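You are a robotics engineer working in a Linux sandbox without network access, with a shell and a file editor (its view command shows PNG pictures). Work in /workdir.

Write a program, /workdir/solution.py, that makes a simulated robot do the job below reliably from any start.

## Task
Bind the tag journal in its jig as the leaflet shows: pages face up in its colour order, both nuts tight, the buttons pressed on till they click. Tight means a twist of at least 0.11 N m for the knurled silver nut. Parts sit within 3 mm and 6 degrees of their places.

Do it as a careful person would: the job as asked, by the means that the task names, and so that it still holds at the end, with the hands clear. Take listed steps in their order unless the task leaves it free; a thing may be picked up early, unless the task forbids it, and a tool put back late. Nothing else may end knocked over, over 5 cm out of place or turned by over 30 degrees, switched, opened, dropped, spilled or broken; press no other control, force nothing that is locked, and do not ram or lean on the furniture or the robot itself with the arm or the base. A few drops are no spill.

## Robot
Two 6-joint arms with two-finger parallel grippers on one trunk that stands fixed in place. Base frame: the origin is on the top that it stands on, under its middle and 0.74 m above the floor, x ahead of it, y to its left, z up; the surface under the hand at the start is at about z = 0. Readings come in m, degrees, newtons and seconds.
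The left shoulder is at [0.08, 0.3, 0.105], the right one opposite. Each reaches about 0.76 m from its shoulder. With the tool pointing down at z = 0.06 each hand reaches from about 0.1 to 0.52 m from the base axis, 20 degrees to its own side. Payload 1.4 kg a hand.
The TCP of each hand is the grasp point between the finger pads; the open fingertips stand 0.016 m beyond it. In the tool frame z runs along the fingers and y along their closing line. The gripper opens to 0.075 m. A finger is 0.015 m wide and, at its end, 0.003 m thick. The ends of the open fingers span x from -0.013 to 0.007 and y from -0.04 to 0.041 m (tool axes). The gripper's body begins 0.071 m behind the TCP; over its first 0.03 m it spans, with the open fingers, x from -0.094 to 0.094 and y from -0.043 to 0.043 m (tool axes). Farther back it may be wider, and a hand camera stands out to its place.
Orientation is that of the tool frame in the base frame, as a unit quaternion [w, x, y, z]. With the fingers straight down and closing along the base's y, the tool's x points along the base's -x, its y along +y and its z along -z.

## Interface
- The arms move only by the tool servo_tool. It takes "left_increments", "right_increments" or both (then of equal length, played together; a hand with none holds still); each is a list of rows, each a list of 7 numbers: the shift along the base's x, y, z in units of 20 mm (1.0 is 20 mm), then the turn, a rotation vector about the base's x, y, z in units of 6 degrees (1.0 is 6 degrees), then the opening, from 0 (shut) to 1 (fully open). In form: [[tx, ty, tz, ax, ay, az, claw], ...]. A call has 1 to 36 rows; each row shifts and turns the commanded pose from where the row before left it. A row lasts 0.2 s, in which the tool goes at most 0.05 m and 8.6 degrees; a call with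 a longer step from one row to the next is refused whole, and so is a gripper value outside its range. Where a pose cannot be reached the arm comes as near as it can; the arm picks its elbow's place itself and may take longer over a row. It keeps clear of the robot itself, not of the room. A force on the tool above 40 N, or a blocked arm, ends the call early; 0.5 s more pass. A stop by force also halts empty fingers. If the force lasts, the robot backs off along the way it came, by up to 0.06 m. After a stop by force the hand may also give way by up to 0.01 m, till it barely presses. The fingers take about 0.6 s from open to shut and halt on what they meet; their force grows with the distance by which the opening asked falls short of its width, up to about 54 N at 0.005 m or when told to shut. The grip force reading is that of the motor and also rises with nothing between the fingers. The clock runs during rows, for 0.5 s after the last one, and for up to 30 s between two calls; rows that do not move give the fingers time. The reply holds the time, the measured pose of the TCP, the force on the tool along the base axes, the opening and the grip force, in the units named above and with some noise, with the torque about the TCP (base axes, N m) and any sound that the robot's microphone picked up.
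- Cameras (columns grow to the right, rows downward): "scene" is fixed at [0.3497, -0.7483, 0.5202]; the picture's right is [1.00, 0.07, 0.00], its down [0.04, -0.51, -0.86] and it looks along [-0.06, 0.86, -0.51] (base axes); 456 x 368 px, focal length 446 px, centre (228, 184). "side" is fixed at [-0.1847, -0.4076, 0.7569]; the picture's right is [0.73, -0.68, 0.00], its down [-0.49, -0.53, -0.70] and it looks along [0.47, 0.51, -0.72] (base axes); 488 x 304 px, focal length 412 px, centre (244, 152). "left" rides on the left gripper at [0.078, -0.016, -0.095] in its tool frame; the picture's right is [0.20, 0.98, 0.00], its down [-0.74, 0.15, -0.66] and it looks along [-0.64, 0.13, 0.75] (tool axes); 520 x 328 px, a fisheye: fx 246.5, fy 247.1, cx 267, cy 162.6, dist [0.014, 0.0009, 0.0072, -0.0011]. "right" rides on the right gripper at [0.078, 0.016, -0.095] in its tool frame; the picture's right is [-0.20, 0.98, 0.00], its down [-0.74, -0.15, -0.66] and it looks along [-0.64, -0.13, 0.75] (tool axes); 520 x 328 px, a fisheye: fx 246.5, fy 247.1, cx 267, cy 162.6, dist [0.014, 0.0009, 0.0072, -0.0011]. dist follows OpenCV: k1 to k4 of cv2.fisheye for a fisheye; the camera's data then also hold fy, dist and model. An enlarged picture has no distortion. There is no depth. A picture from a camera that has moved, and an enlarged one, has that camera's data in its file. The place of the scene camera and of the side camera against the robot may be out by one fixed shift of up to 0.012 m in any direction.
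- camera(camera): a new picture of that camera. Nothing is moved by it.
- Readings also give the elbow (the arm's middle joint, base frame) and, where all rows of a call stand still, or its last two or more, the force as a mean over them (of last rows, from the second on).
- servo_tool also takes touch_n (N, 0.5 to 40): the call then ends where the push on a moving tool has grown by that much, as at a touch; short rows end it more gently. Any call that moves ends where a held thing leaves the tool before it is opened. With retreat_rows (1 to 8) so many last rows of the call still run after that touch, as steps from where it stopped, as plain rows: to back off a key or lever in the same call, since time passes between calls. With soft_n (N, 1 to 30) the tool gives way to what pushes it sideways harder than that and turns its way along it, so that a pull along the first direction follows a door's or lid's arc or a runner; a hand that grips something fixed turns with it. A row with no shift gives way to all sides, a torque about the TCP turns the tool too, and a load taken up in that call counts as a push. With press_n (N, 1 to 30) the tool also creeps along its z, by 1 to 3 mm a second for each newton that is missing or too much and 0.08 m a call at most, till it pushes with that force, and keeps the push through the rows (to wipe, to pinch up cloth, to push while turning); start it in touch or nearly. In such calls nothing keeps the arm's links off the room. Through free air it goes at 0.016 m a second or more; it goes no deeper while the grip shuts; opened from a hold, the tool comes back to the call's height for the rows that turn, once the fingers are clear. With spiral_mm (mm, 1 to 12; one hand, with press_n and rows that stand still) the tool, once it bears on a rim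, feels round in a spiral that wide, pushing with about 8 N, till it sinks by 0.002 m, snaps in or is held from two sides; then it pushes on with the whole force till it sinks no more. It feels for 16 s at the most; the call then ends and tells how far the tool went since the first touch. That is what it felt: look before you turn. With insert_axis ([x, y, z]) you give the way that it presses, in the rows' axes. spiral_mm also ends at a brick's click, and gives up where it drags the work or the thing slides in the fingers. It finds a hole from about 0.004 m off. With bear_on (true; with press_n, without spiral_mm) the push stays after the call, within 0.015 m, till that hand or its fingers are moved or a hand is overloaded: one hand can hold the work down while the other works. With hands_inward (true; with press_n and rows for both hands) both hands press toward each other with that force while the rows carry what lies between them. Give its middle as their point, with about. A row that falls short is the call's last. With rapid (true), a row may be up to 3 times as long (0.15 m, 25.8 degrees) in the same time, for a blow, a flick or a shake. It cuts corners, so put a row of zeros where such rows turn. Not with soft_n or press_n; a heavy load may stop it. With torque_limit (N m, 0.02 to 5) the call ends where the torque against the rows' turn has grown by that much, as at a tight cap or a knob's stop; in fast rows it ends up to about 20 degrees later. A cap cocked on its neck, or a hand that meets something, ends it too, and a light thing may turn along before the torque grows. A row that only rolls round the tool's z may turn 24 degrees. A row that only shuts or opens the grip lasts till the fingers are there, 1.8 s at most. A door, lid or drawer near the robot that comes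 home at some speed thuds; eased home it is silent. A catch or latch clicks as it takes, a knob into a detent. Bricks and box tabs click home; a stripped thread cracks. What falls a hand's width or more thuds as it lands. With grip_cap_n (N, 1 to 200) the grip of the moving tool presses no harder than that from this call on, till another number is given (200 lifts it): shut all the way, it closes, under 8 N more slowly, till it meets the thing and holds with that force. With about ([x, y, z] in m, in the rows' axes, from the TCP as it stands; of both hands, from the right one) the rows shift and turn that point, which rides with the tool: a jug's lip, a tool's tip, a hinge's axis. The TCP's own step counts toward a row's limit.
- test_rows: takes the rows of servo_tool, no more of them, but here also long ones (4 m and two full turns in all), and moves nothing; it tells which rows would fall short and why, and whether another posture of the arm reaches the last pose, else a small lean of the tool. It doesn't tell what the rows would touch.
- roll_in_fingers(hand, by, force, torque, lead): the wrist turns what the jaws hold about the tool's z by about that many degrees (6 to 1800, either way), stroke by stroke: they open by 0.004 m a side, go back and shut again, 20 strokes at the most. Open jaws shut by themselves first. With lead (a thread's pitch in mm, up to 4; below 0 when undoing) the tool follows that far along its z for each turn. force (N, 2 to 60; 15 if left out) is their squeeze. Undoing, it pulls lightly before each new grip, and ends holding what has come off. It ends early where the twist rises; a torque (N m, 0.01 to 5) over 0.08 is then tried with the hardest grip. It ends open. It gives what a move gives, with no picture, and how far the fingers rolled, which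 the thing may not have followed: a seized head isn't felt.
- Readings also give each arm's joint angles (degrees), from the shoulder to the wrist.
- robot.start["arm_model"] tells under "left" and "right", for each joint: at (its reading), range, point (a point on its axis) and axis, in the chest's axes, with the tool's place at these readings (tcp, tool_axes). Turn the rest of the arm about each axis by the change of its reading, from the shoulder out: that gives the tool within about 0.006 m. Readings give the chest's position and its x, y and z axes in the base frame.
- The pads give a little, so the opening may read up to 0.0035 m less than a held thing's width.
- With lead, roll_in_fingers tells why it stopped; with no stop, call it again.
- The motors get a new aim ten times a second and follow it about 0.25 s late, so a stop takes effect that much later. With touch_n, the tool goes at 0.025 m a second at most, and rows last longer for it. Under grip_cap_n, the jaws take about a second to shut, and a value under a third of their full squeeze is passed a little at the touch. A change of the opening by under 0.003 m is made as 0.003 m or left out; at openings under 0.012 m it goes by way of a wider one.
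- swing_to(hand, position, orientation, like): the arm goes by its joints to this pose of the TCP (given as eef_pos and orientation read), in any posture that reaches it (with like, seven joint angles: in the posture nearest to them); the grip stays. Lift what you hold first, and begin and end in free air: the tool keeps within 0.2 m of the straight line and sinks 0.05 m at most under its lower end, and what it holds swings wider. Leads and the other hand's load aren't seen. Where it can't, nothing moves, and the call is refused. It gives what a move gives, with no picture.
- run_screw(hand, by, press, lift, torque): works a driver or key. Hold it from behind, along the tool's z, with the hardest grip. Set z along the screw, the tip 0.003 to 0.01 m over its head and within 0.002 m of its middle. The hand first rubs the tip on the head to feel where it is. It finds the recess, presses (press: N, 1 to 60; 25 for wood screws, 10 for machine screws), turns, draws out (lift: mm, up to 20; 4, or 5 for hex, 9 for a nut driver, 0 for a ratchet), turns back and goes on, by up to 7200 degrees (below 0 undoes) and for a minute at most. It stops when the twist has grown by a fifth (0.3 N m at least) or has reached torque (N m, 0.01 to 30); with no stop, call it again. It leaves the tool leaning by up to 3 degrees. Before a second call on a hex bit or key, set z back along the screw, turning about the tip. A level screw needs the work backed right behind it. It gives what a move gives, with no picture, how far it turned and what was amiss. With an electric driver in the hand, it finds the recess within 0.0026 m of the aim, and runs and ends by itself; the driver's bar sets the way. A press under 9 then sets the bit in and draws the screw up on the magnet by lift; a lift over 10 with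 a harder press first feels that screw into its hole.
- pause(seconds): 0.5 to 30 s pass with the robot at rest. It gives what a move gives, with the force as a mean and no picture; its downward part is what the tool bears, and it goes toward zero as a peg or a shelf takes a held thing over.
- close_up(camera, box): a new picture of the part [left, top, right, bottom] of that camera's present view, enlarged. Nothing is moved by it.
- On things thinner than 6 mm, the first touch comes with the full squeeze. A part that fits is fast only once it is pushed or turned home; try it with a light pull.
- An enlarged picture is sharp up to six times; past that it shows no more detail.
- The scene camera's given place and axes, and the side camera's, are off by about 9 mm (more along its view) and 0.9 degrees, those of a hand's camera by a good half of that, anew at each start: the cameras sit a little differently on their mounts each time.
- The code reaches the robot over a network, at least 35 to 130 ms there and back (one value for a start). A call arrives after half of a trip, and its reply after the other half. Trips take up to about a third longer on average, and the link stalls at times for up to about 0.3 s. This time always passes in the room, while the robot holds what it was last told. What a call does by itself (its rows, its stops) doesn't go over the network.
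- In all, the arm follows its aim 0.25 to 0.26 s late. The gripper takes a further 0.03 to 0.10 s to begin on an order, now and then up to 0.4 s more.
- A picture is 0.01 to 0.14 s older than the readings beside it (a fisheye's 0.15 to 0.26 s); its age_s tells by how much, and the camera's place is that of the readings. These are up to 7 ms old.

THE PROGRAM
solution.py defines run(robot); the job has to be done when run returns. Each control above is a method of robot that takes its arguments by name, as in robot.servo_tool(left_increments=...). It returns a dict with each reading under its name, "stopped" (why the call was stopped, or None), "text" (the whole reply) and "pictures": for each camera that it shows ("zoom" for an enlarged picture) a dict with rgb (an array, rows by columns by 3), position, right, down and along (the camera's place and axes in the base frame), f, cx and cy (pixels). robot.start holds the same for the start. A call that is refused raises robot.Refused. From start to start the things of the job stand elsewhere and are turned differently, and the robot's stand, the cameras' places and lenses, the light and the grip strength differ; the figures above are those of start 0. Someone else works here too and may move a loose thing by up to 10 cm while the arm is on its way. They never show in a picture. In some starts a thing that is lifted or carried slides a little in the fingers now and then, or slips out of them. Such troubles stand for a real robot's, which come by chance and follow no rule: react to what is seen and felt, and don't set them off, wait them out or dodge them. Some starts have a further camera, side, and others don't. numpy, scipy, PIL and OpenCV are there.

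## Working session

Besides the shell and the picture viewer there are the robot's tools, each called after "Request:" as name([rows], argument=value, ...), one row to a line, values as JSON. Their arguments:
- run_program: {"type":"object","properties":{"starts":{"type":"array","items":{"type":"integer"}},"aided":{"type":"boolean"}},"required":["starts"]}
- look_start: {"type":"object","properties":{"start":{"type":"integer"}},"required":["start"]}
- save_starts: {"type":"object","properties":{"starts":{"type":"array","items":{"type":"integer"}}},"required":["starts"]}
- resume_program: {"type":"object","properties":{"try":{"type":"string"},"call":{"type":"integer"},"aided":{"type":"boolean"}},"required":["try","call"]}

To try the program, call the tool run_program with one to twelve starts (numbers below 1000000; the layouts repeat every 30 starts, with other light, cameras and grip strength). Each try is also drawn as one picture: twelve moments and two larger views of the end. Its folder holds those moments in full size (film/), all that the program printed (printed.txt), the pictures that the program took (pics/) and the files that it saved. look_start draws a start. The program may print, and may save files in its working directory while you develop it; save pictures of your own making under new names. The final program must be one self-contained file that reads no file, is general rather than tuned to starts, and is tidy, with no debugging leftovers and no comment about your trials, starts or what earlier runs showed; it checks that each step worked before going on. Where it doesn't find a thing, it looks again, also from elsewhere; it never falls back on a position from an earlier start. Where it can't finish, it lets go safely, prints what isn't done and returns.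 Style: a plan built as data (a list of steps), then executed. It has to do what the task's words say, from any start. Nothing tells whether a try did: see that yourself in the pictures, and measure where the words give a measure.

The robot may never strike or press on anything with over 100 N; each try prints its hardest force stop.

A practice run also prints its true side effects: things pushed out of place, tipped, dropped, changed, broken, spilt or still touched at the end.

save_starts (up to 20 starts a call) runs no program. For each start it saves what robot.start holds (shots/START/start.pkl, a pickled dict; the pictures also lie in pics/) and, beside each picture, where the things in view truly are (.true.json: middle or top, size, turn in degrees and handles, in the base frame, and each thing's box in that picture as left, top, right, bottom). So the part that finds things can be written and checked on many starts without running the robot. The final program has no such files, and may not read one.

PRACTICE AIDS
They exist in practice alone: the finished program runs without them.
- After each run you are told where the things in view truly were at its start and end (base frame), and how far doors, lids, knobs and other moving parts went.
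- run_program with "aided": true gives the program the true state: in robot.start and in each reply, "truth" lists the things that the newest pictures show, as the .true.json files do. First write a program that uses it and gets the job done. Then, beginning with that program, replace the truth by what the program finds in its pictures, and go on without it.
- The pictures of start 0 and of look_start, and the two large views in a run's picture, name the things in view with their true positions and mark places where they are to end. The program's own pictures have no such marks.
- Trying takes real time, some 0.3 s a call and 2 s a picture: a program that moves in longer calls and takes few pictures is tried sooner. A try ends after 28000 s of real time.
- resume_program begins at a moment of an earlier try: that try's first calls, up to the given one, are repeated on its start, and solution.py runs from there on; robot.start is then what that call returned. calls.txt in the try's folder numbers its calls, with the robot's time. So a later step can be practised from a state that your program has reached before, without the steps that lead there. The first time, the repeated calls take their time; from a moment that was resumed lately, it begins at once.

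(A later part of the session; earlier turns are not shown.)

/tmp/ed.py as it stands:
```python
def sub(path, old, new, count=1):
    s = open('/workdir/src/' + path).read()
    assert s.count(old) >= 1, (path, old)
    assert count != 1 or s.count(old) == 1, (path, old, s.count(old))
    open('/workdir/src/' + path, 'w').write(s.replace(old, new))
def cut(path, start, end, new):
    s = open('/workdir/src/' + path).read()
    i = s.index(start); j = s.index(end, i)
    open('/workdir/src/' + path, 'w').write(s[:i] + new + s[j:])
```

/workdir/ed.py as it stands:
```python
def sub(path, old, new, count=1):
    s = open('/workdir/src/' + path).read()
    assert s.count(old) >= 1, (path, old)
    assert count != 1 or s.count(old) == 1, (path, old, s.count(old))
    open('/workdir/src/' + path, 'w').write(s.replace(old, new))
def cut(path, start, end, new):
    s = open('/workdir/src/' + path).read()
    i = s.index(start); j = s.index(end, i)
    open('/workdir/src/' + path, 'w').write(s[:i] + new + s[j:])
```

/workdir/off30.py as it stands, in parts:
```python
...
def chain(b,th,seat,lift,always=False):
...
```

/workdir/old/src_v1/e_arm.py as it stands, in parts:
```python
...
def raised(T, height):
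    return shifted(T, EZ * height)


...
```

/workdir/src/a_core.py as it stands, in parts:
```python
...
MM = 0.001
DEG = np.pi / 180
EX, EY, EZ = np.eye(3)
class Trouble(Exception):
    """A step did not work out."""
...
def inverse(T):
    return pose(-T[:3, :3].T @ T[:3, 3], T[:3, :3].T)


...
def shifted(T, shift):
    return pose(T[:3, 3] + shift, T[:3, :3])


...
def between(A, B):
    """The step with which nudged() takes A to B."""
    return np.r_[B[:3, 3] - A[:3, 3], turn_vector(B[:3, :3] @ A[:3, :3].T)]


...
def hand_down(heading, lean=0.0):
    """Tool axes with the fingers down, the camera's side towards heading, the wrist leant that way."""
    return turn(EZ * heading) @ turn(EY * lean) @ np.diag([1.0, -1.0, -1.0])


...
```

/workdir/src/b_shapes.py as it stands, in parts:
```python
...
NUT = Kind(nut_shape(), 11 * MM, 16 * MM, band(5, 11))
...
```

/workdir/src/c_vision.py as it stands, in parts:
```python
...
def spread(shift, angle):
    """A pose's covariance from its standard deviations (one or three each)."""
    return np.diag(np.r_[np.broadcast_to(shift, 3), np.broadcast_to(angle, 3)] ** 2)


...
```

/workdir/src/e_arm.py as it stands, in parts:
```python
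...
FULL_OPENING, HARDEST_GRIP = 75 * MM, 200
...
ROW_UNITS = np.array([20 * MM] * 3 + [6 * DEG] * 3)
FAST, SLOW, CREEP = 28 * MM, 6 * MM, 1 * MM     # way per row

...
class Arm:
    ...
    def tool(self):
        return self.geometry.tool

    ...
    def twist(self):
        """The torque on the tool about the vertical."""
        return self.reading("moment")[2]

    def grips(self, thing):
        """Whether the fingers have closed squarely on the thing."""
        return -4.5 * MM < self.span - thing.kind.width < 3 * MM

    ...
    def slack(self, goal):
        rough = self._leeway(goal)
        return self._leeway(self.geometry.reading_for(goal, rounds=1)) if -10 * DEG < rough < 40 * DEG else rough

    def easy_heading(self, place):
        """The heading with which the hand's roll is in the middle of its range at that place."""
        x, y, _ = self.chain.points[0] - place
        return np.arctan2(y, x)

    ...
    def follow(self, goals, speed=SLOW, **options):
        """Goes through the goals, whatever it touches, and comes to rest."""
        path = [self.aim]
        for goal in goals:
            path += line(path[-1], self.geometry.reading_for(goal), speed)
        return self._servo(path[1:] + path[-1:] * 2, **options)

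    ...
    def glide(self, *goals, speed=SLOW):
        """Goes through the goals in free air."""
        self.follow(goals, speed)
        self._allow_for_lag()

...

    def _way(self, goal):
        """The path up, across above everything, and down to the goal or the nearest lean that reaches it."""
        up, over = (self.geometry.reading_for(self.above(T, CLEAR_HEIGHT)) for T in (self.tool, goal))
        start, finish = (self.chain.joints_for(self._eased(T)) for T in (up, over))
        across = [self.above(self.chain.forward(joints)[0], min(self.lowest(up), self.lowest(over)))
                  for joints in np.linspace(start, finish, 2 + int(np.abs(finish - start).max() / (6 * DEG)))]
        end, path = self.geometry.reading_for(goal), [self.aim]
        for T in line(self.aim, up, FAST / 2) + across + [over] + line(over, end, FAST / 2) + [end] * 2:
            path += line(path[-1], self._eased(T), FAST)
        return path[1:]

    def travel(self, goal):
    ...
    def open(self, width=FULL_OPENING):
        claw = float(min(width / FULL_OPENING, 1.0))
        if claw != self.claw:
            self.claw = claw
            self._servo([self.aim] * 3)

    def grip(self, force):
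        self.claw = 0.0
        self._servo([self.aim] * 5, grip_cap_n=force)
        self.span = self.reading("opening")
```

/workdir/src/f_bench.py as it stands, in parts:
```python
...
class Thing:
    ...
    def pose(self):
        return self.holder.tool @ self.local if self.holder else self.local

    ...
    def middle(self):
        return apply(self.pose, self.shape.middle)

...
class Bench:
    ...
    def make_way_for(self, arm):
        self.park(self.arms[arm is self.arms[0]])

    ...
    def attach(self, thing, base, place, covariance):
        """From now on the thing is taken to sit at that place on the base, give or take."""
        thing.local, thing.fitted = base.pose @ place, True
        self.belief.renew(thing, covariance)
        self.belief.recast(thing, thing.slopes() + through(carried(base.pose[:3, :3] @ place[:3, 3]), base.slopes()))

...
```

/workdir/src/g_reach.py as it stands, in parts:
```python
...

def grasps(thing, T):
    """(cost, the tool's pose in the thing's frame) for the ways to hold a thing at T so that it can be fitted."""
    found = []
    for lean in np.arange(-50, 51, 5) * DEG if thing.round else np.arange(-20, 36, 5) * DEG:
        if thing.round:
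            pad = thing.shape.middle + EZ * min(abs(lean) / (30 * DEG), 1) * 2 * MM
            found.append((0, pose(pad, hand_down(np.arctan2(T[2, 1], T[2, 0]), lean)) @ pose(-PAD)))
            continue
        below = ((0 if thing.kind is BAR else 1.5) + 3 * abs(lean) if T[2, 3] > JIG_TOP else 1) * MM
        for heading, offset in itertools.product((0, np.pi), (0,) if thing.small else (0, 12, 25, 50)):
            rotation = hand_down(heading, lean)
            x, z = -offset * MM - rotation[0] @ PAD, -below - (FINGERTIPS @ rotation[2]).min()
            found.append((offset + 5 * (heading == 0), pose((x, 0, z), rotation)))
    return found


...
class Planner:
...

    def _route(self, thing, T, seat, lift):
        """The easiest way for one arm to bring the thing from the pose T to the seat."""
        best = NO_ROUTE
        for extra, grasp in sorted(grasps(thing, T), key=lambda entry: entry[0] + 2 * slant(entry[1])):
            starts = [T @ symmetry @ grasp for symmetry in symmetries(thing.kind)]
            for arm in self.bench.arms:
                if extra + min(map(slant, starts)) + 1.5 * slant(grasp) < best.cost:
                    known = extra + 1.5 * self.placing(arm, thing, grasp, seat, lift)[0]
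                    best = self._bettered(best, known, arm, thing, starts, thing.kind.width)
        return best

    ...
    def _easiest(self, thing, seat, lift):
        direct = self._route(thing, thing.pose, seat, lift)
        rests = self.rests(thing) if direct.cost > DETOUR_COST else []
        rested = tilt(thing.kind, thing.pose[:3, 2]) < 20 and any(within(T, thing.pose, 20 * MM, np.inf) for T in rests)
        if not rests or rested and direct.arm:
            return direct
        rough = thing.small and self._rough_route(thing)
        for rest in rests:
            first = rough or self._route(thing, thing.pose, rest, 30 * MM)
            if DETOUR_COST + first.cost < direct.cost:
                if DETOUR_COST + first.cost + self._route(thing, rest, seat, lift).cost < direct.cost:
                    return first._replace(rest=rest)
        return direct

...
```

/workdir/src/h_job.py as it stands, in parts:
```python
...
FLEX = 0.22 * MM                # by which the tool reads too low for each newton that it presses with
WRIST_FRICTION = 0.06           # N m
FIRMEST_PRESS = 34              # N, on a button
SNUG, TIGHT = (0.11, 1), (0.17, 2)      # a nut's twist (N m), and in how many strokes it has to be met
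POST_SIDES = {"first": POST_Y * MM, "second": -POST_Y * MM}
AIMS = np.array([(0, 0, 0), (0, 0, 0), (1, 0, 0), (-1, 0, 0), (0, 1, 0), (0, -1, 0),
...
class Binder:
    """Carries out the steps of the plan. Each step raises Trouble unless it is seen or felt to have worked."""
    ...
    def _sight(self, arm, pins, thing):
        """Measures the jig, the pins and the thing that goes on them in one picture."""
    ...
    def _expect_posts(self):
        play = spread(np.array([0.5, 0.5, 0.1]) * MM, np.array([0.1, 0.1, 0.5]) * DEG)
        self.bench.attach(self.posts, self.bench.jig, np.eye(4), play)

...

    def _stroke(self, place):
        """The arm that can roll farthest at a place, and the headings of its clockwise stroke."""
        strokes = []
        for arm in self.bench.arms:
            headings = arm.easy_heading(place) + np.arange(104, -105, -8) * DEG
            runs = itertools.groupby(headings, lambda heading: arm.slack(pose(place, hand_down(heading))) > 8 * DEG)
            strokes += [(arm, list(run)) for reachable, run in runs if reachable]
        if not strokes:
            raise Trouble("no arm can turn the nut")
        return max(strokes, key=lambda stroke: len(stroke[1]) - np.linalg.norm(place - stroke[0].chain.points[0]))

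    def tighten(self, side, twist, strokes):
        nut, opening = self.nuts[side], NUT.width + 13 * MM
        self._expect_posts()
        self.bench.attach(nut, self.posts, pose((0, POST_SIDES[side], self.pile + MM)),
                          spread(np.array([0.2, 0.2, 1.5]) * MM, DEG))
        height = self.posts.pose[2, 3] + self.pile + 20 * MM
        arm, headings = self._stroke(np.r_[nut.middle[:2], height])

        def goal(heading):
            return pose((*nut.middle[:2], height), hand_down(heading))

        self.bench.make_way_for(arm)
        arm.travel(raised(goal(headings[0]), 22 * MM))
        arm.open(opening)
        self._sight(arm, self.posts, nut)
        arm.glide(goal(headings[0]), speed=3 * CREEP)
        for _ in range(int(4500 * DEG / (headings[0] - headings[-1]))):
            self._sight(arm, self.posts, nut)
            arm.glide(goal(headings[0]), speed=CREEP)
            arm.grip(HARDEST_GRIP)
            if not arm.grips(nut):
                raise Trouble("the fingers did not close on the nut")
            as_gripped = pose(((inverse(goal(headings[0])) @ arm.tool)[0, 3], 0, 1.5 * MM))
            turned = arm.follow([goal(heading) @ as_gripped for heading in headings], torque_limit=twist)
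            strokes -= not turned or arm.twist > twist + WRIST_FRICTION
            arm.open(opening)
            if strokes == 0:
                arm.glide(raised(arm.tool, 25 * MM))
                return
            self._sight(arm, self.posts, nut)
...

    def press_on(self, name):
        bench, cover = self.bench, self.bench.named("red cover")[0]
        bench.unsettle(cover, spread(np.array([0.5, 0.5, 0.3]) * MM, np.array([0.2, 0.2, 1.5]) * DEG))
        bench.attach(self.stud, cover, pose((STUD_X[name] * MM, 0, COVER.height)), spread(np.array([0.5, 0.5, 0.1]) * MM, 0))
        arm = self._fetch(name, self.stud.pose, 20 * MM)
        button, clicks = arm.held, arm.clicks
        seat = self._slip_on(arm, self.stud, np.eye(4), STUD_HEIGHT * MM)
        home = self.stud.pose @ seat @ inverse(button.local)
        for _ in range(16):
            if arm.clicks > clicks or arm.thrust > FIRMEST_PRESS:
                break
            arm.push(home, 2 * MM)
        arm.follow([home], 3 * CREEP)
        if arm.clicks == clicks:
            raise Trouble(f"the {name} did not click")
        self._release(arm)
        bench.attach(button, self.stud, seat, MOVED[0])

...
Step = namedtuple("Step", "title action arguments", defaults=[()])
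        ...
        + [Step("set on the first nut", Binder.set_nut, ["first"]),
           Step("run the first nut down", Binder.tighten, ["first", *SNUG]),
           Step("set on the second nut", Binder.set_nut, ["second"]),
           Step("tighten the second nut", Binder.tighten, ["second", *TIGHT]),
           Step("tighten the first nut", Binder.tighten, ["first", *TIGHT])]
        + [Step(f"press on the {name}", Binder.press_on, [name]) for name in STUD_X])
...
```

```bash
cd /workdir && python3 - <<'E'
from ed import *
sub('h_job.py','''SNUG, TIGHT = (0.11, 1), (0.17, 2)      # a nut's twist (N m), and in how many strokes it has to be met
''','''SNUG, TIGHT = 0.11, 0.17        # N m, on a nut
''')
cut('h_job.py','    def _stroke(self, place):','    def press_on','''    def _stroke(self, place):
        """The arm that can roll farthest round a place, and the tool's poses, from there, for a clockwise stroke."""
        strokes = []
        for arm, lean in itertools.product(self.bench.arms, (0, 4, 8, 12)):
            poses = [pose(rotation=hand_down(arm.easy_heading(place) + angle * DEG, lean * DEG)) @ pose(-12 * MM * EZ)
                     for angle in range(104, -105, -8)]
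            cost = lean / 4 + np.linalg.norm(place - arm.chain.points[0])
            for reachable, run in itertools.groupby(poses, lambda T: arm.slack(shifted(T, place)) > 7 * DEG):
                if reachable:
                    strokes.append((arm, list(run), cost))
        if not strokes:
            raise Trouble("no arm can turn the nut")
        return max(strokes, key=lambda stroke: len(stroke[1]) - stroke[2])[:2]

    def tighten(self, side, twist):
        """Turns a nut, stroke by stroke, till it has twice been felt to take that twist."""
        nut, opening, felt = self.nuts[side], NUT.width + 13 * MM, 0
        self._expect_posts()
        height = np.clip(nut.middle[2] - NUT.height / 2 - self.posts.pose[2, 3], self.pile - 2 * MM, self.pile + 3 * MM)
        self.bench.attach(nut, self.posts, pose((0, POST_SIDES[side], height)), spread(np.array([0.2, 0.2, 1]) * MM, DEG))
        arm, stroke = self._stroke(nut.middle)

        def goals(lift=0.0):
            level = self.posts.pose[2, 3] + self.pile
            level += np.clip(nut.middle[2] + 2.5 * MM - level, 6.5 * MM, 10.5 * MM)
            return [shifted(T, (*nut.middle[:2], level + lift)) for T in stroke]

        self.bench.make_way_for(arm)
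        arm.travel(goals(22 * MM)[0])
        arm.open(opening)
        self._sight(arm, self.posts, nut)
        arm.glide(goals(3 * MM)[0], speed=3 * CREEP)
        for _ in range(600 // len(stroke)):
            self._sight(arm, self.posts, nut)
            arm.glide(goals()[0], speed=CREEP)
            arm.grip(HARDEST_GRIP)
            if not arm.grips(nut):
                raise Trouble("the fingers did not close on the nut")
            as_gripped = pose(EX * (inverse(goals()[0]) @ arm.tool)[0, 3])
            for reading in arm.wind([T @ as_gripped for T in goals(-MM)], SNUG):
                felt += reading > twist
                if felt == 2:
                    break
            arm.open(opening)
            if felt == 2:
                arm.glide(raised(arm.tool, 25 * MM))
                return
            self._sight(arm, self.posts, nut)
            way_back = goals(4 * MM)[arm.progress(stroke)::-1]
            arm.glide(way_back[0], *way_back)
        raise Trouble("the nut does not get tight")

''')
sub('h_job.py','''WRIST_FRICTION = 0.06           # N m
''','')
sub('h_job.py','''["first", *SNUG]''','''["first", SNUG]''')
sub('h_job.py','''["second", *TIGHT]),
           Step("tighten the first nut", Binder.tighten, ["first", *TIGHT])]''','''["second", TIGHT]),
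           Step("tighten the first nut", Binder.tighten, ["first", TIGHT]),
           Step("make sure of the second nut", Binder.tighten, ["second", TIGHT])]''')
sub('e_arm.py','''FAST, SLOW, CREEP =''','''WRIST_FRICTION = 0.06                           # N m
FAST, SLOW, CREEP =''')
sub('e_arm.py','''        """The torque on the tool about the vertical."""
        return self.reading("moment")[2]''','''        """The torque against a clockwise turn of the tool."""
        return self.reading("moment")[2] - WRIST_FRICTION''')
sub('e_arm.py','''    def _way(self, goal):''','''    def progress(self, stroke):
        """The number of the stroke's pose that is turned most nearly like the tool."""
        return int(np.argmin([np.linalg.norm(between(T, self.tool)[3:]) for T in stroke]))

    def wind(self, stroke, resistance):
        """Turns through a stroke and yields the twists felt: in one go while it runs free, else bit by bit."""
        here, free = 0, False
        while here < len(stroke) - 1:
            if free:
                finished = self.follow(stroke[here + 1:], torque_limit=resistance)
                here, free = len(stroke) if finished else max(here, self.progress(stroke)), False
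            else:
                self.follow(stroke[here + 1:here + 4])
                here, free = here + 3, self.twist < 0.7 * resistance
            yield self.twist

    def _way(self, goal):''')
sub('g_reach.py','''def grasps(thing, T):
    """(cost, the tool's pose in the thing's frame) for the ways to hold a thing at T so that it can be fitted."""''','''def grasps(thing, T, fitting):
    """(cost, the tool's pose in the thing's frame) for the ways to hold a thing at T squarely.

    For fitting, a plate is best held at its holes; elsewhere it tips in the fingers as it meets the posts.
    """''')
sub('g_reach.py','''found.append((offset + 5 * (heading == 0), pose((x, 0, z), rotation)))''','''found.append((offset * (8 if fitting else 0.5) + 5 * (heading == 0), pose((x, 0, z), rotation)))''')
sub('g_reach.py','''    def _route(self, thing, T, seat, lift):''','''    def _route(self, thing, T, seat, lift, fitting=True):''')
sub('g_reach.py','''sorted(grasps(thing, T), key''','''sorted(grasps(thing, T, fitting), key''')
sub('g_reach.py','''self._route(thing, thing.pose, rest, 30 * MM)''','''self._route(thing, thing.pose, rest, 30 * MM, fitting=False)''')
E
./tr.py 029:100 95..125 -w 170 | grep -v "obs . \(jig\|posts\)\|wide"; grep -h "WAY" runs/029_*/trace.txt | awk '{for(i=1;i<=NF;i++) if($i=="cost" && $(i+1)>55) print}' | cut -c1-170
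```

```text
[95] servo l 5 tool [337.2 -65.0 69.9] lag [0.4 0.3 0.5] F [4 -6 1] Mz -0.01 op 55.4 23.8
[95] SINKS black page True from [0.7 0.5 3.0] to [-0.3 -0.4 -6.8]
[96] servo l 3 tool [337.9 -64.2 66.6] lag [0.5 0.5 5.5] F [5 -6 9] Mz 0.04 op 55.4 24.1
[97] servo l 4 tool [338.1 -65.7 74.0] lag [0.7 -1.0 2.6] F [-5 7 -2] Mz -0.02 op 55.4 23.5
[98] servo l 3 tool [337.5 -63.7 59.6] lag [0.1 0.9 -1.5] F [6 -8 1] Mz 0.04 op 55.4 24.4
[99] servo l 10 tool [337.3 -64.1 31.6] lag [-0.1 0.6 1.0] F [3 -4 1] Mz 0.01 op 55.4 24.0
[100] servo l 3 tool [337.1 -65.5 32.6] lag [-0.3 -0.9 2.2] F [-1 1 0] Mz 0.02 op 66.4 0.0
[101] servo l 7 tool [337.9 -66.8 58.7] lag [0.8 -1.3 1.2] F [-3 4 -2] Mz 0.0 op 66.4 0.1
[102] obs l black page True q70/70/83 sh0.88 chi7/3/0 [-1.7 1.2 1.1 0.3 0.0 -0.1] at [335.0 -65.5 13.6] T[12,0,0] y-90 t0
[103] servo l 7 tool [338.1 -66.7 85.6] lag [0.2 0.2 2.0] F [-5 7 -3] Mz 0.03 op 66.4 0.0
[104] obs l black page True q62/66/80 sh0.88 chi6/3/0 [-1.5 1.5 1.1 0.5 -0.0 -0.0] at [335.2 -65.2 13.6] T[12,0,0] y-90 t0
[105] servo l 7 tool [340.0 -66.9 110.5] lag [1.9 -0.3 0.0] F [-6 7 -3] Mz 0.0 op 66.4 0.1
[105] TROUBLE in _confirm the black page is not seen in its place
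[105] PRINT thread the black page on the posts: the black page is not seen in its place
[106] servo l 7 tool [340.1 -67.0 110.5] lag [0.1 -0.1 -0.0] F [-5 6 -3] Mz -0.01 op 66.4 0.1
[107] servo r 7 tool [268.0 -460.6 125.5] lag [-0.6 0.1 0.1] F [3 -1 1] Mz -0.05 op 75.0 0.2
[108] servo l 7 tool [340.1 -67.1 110.5] lag [0.0 -0.1 -0.0] F [-4 5 -2] Mz 0.01 op 66.4 0.0
[109] servo l 3 tool [338.4 -65.3 106.7] lag [-1.7 1.7 -3.9] F [4 -5 2] Mz 0.02 op 75.0 0.0
[111] identify None [336.7 -66.8 50.5] [0.49, 0.49, 0.47] 
[112] identify None [336.7 -64.5 13.0] [0.8, 0.68, 0.68] 
[113] identify None [330.2 -222.9 32.1] [0.56, 0.51, 0.5] 
[114] obs l black page True q65 sh0.91 chi0 [-0.5 1.3 1.9 0.5 0.1 0.1] at [336.1 -63.8 14.7] T[11,-2,-1] y-90 t0
[114] identify black page [338.4 -61.7 23.0] [0.8, 0.78, 0.69] T[11,-2,-1] y-90 t0
[115] servo l 34 tool [269.9 458.0 125.9] lag [-0.5 -2.0 0.7] F [3 2 2] Mz 0.0 op 75.0 0.0
[115] WAY black page [336.8 -117.3 16.6] [0.2 -0.6 57.0] right cost 13 z [-0.2 0.6 -57.0] x [0.0 -1.0] op 74 
[116] servo r 32 tool [335.7 -63.9 86.1] lag [-0.5 -1.0 1.9] F [2 2 1] Mz 0.03 op 75.0 0.1
[117] servo r 3 tool [335.7 -63.9 86.0] lag [-0.3 -0.5 0.9] F [1 1 2] Mz 0.05 op 75.0 0.0
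[119] obs r black page True q81/96 sh0.48 chi11/3 [0.6 -2.3 -0.8 -2.4 -0.6 -0.2] at [336.6 -65.9 13.8] T[11,0,-2] y-90 t0
[120] servo r 9 tool [336.3 -64.2 44.8] lag [-0.2 0.3 -0.2] F [0 -2 0] Mz 0.04 op 75.0 0.1
[121] obs r black page True q88/86/89 sh0.56 chi5/1/0 [-0.9 0.9 -0.2 0.6 -0.4 0.1] at [336.5 -65.5 13.5] T[11,0,-1] y-90 t0
[122] servo r 10 tool [336.6 -63.5 30.8] lag [0.2 0.6 0.8] F [0 0 2] Mz 0.02 op 75.0 0.1
[123] obs r black page True q87/94 sh0.54 chi1/0 [0.0 -0.0 -0.3 0.3 -0.1 0.1] at [336.6 -65.5 13.2] T[11,0,-1] y-90 t0
[124] servo r 5 tool [336.6 -63.4 27.7] lag [0.2 0.8 0.1] F [4 4 4] Mz -0.03 op 74.8 0.2
[125] servo r 5 25 tool [336.4 -63.4 27.5] lag [-0.1 0.4 -0.3] F [1 0 2] Mz -0.03 op 55.4 24.1
[230]  WAY teal page [323.1 101.9  19.2] [-0.1 -0.0 57.0] right cost 57 z [ -0.3  19.5 -53.6] x [ 0.0 -0.9] op 74 
[257]  WAY teal page [324.6 106.9  19.6] [ 0.0  0.0 57.0] right cost 77 z [ -0.5  19.5 -53.6] x [ 0.0 -0.9] op 74 
[412]  WAY purple page [417.6 103.9  19.7] [ 0.0  0.1 57.0] left cost 77 z [  0.5 -24.1 -51.6] x [-0.0  0.9] op 74 
[542]  WAY nut [ 168.9 -354.6    8.7] [-35.8  -6.0  44.0] right cost 79 z [  7.2   3.3 -56.4] x [-0.9 -0.4] op 35 ('REST', array([270.0,   0.0,   9.0]))
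[264]  WAY teal page [343.0  91.7  19.4] [-0.0  0.1 57.0] right cost 61 z [  0.3  19.4 -53.6] x [-0.0 -0.9] op 74 
[435]  WAY purple page [437.4  90.3  19.6] [-0.0  0.0 57.0] left cost 90 z [ -0.4 -28.5 -49.3] x [0.0 0.9] op 74 
[561]  WAY nut [ 172.2 -558.0   11.6] [56.9 -3.6 -0.9] right cost 94 z [ 36.6  -2.3 -43.7] x [ 0.8 -0.0] op 34 ('REST', array([150.0,   0.0,   0.0]))
[750]  WAY teal button [ 508.7 -165.8    8.2] [56.6 -1.3  6.8] right cost 190 z [ 15.7  -0.4 -54.8] x [-1.0  0.0] op 36 ('REST', array([270.0, -60.0,   9.0]))
[769]  WAY teal button [269.6 -58.3  18.2] [ 39.3 -41.2   2.4] right cost 95 z [-20.9  21.8 -48.3] x [-0.6  0.6] op 36 ('REST', array([270.0, -60.0,   9.0]))
[488]  WAY nut [ 268.6 -126.1   13.7] [ 0.5  0.7 57.0] right cost 78 z [ -0.5  -0.7 -57.0] x [-0.4  0.9] op 34 
```

```bash
cd /workdir && cat /tmp/bash_jobs.1000/0da4d9cc61b8/stdout | tail -30; cat /tmp/bash_jobs.1000/0da4d9cc61b8/stderr | tail; ls; wc -l src/*.py; cat replay.py
```

```text
thread the black page on the posts: the black page is not seen in its place
The journal is bound.
/workdir/runs/029_start100 852 853
thread the pink page on the posts: the pink page slipped out of the fingers
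tighten the first nut: the fingers did not close on the nut
The journal is bound.
/workdir/runs/029_start102 1375 1376
The journal is bound.
/workdir/runs/029_start101 788 789
tighten the second nut: the fingers did not close on the nut
The journal is bound.
/workdir/runs/029_start96 861 862
thread the teal page on the posts: the teal page slipped out of the fingers
The journal is bound.
/workdir/runs/029_start91 906 907
set on the first nut: no arm can bring the nut from where it lies
press on the cream button: no cream button is to be seen
diverged IndexError('list index out of range')
/workdir/runs/029_start105 1080 1080

real	12m54.985s
user	21m46.324s
sys	0m16.047s
build.sh
colours.pkl
colours2.pkl
crop.py
dev.py
e1.py
ed.py
fingers.pkl
lib.py
off1.py
off10.py
off11.py
off12.py
off13.py
off2.py
off20.py
off21.py
off3.py
off30.py
off31.py
off32.py
off33.py
off34.py
off35.py
off36.py
off37.py
off38.py
off39.py
off4.py
off40.py
off41.py
off42.py
off43.py
off44.py
off45.py
off5.py
off6.py
off7.py
off8.py
off9.py
old
pics
replay.py
runs
shots
show.py
solution.py
src
start0
state.py
t.py
tools_truth.py
tr.py
views.pkl
   199 src/a_core.py
   253 src/b_shapes.py
   194 src/c_vision.py
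   130 src/d_belief.py
    95 src/dev_hooks.py
    31 src/dev_rec.py
   212 src/e_arm.py
   401 src/f_bench.py
   198 src/g_reach.py
   354 src/h_job.py
     5 src/state.py
    17 src/test_small.py
  2089 total
# replay.py RUNDIR: replays a run's own solution.py offline and records every accepted fit's quality / weakest direction
import sys,pickle,glob,cv2,os,numpy as np
d=os.path.abspath(sys.argv[1]); L=pickle.load(open(d+'/log.pkl','rb')); src=open(d+'/solution.py').read()
src=src[:src.index('import pickle, time\nclass Recorder')]
src=src.replace("        return Sighting(T, information,","""        seen, due = ((normals * w[:, None]).T @ normals + 2 * np.eye(2) for w in (matched * samples[:, 7], samples[:, 7]))
        FITS.append((np.average(matched, weights=samples[:, 7]), np.linalg.eigvals(np.linalg.solve(due, seen)).real.min(), share))
        return Sighting(T, information,""")
files=sorted([f for f in glob.glob(d+'/pics/*.png') if not os.path.basename(f).startswith('000')],key=lambda f:int(os.path.basename(f).split('_')[0]))
class R:
    class Refused(Exception): pass
    i=0; k=0
    start=L[0][2]
    def __getattr__(s,name):
        def call(**kw):
            R.i+=1; n,k,r=L[R.i]; assert n==name,(R.i,n,name)
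            r=dict(r); r['pictures']={a:dict(p) for a,p in r['pictures'].items()}
            for p in r['pictures'].values(): p['rgb']=cv2.imread(files[R.k])[...,::-1].copy(); R.k+=1
            return r
        return call
for k,p in R.start['pictures'].items(): p['rgb']=cv2.imread(f'{d}/pics/000_{k}.png')[...,::-1].copy()
G={'FITS':[],'__name__':'sol'}; exec(src,G); OUT=[]; obs=G['Bench'].observe
def observe(b,arm,picture,thing,*a,**k):
    G['FITS'].clear(); f=sys._getframe(1); who=f.f_code.co_name
    if who=='check': who=f.f_back.f_code.co_name
    r=obs(b,arm,picture,thing,*a,**k)
    if G['FITS']: OUT.append((R.i,who,thing.name,r,*max(G['FITS'])))
    return r
G['Bench'].observe=observe
try: G['run'](R())
except Exception as e: print('diverged',repr(e))
pickle.dump(OUT,open(d+'/fits.pkl','wb')); print(d,R.i,len(L))
```

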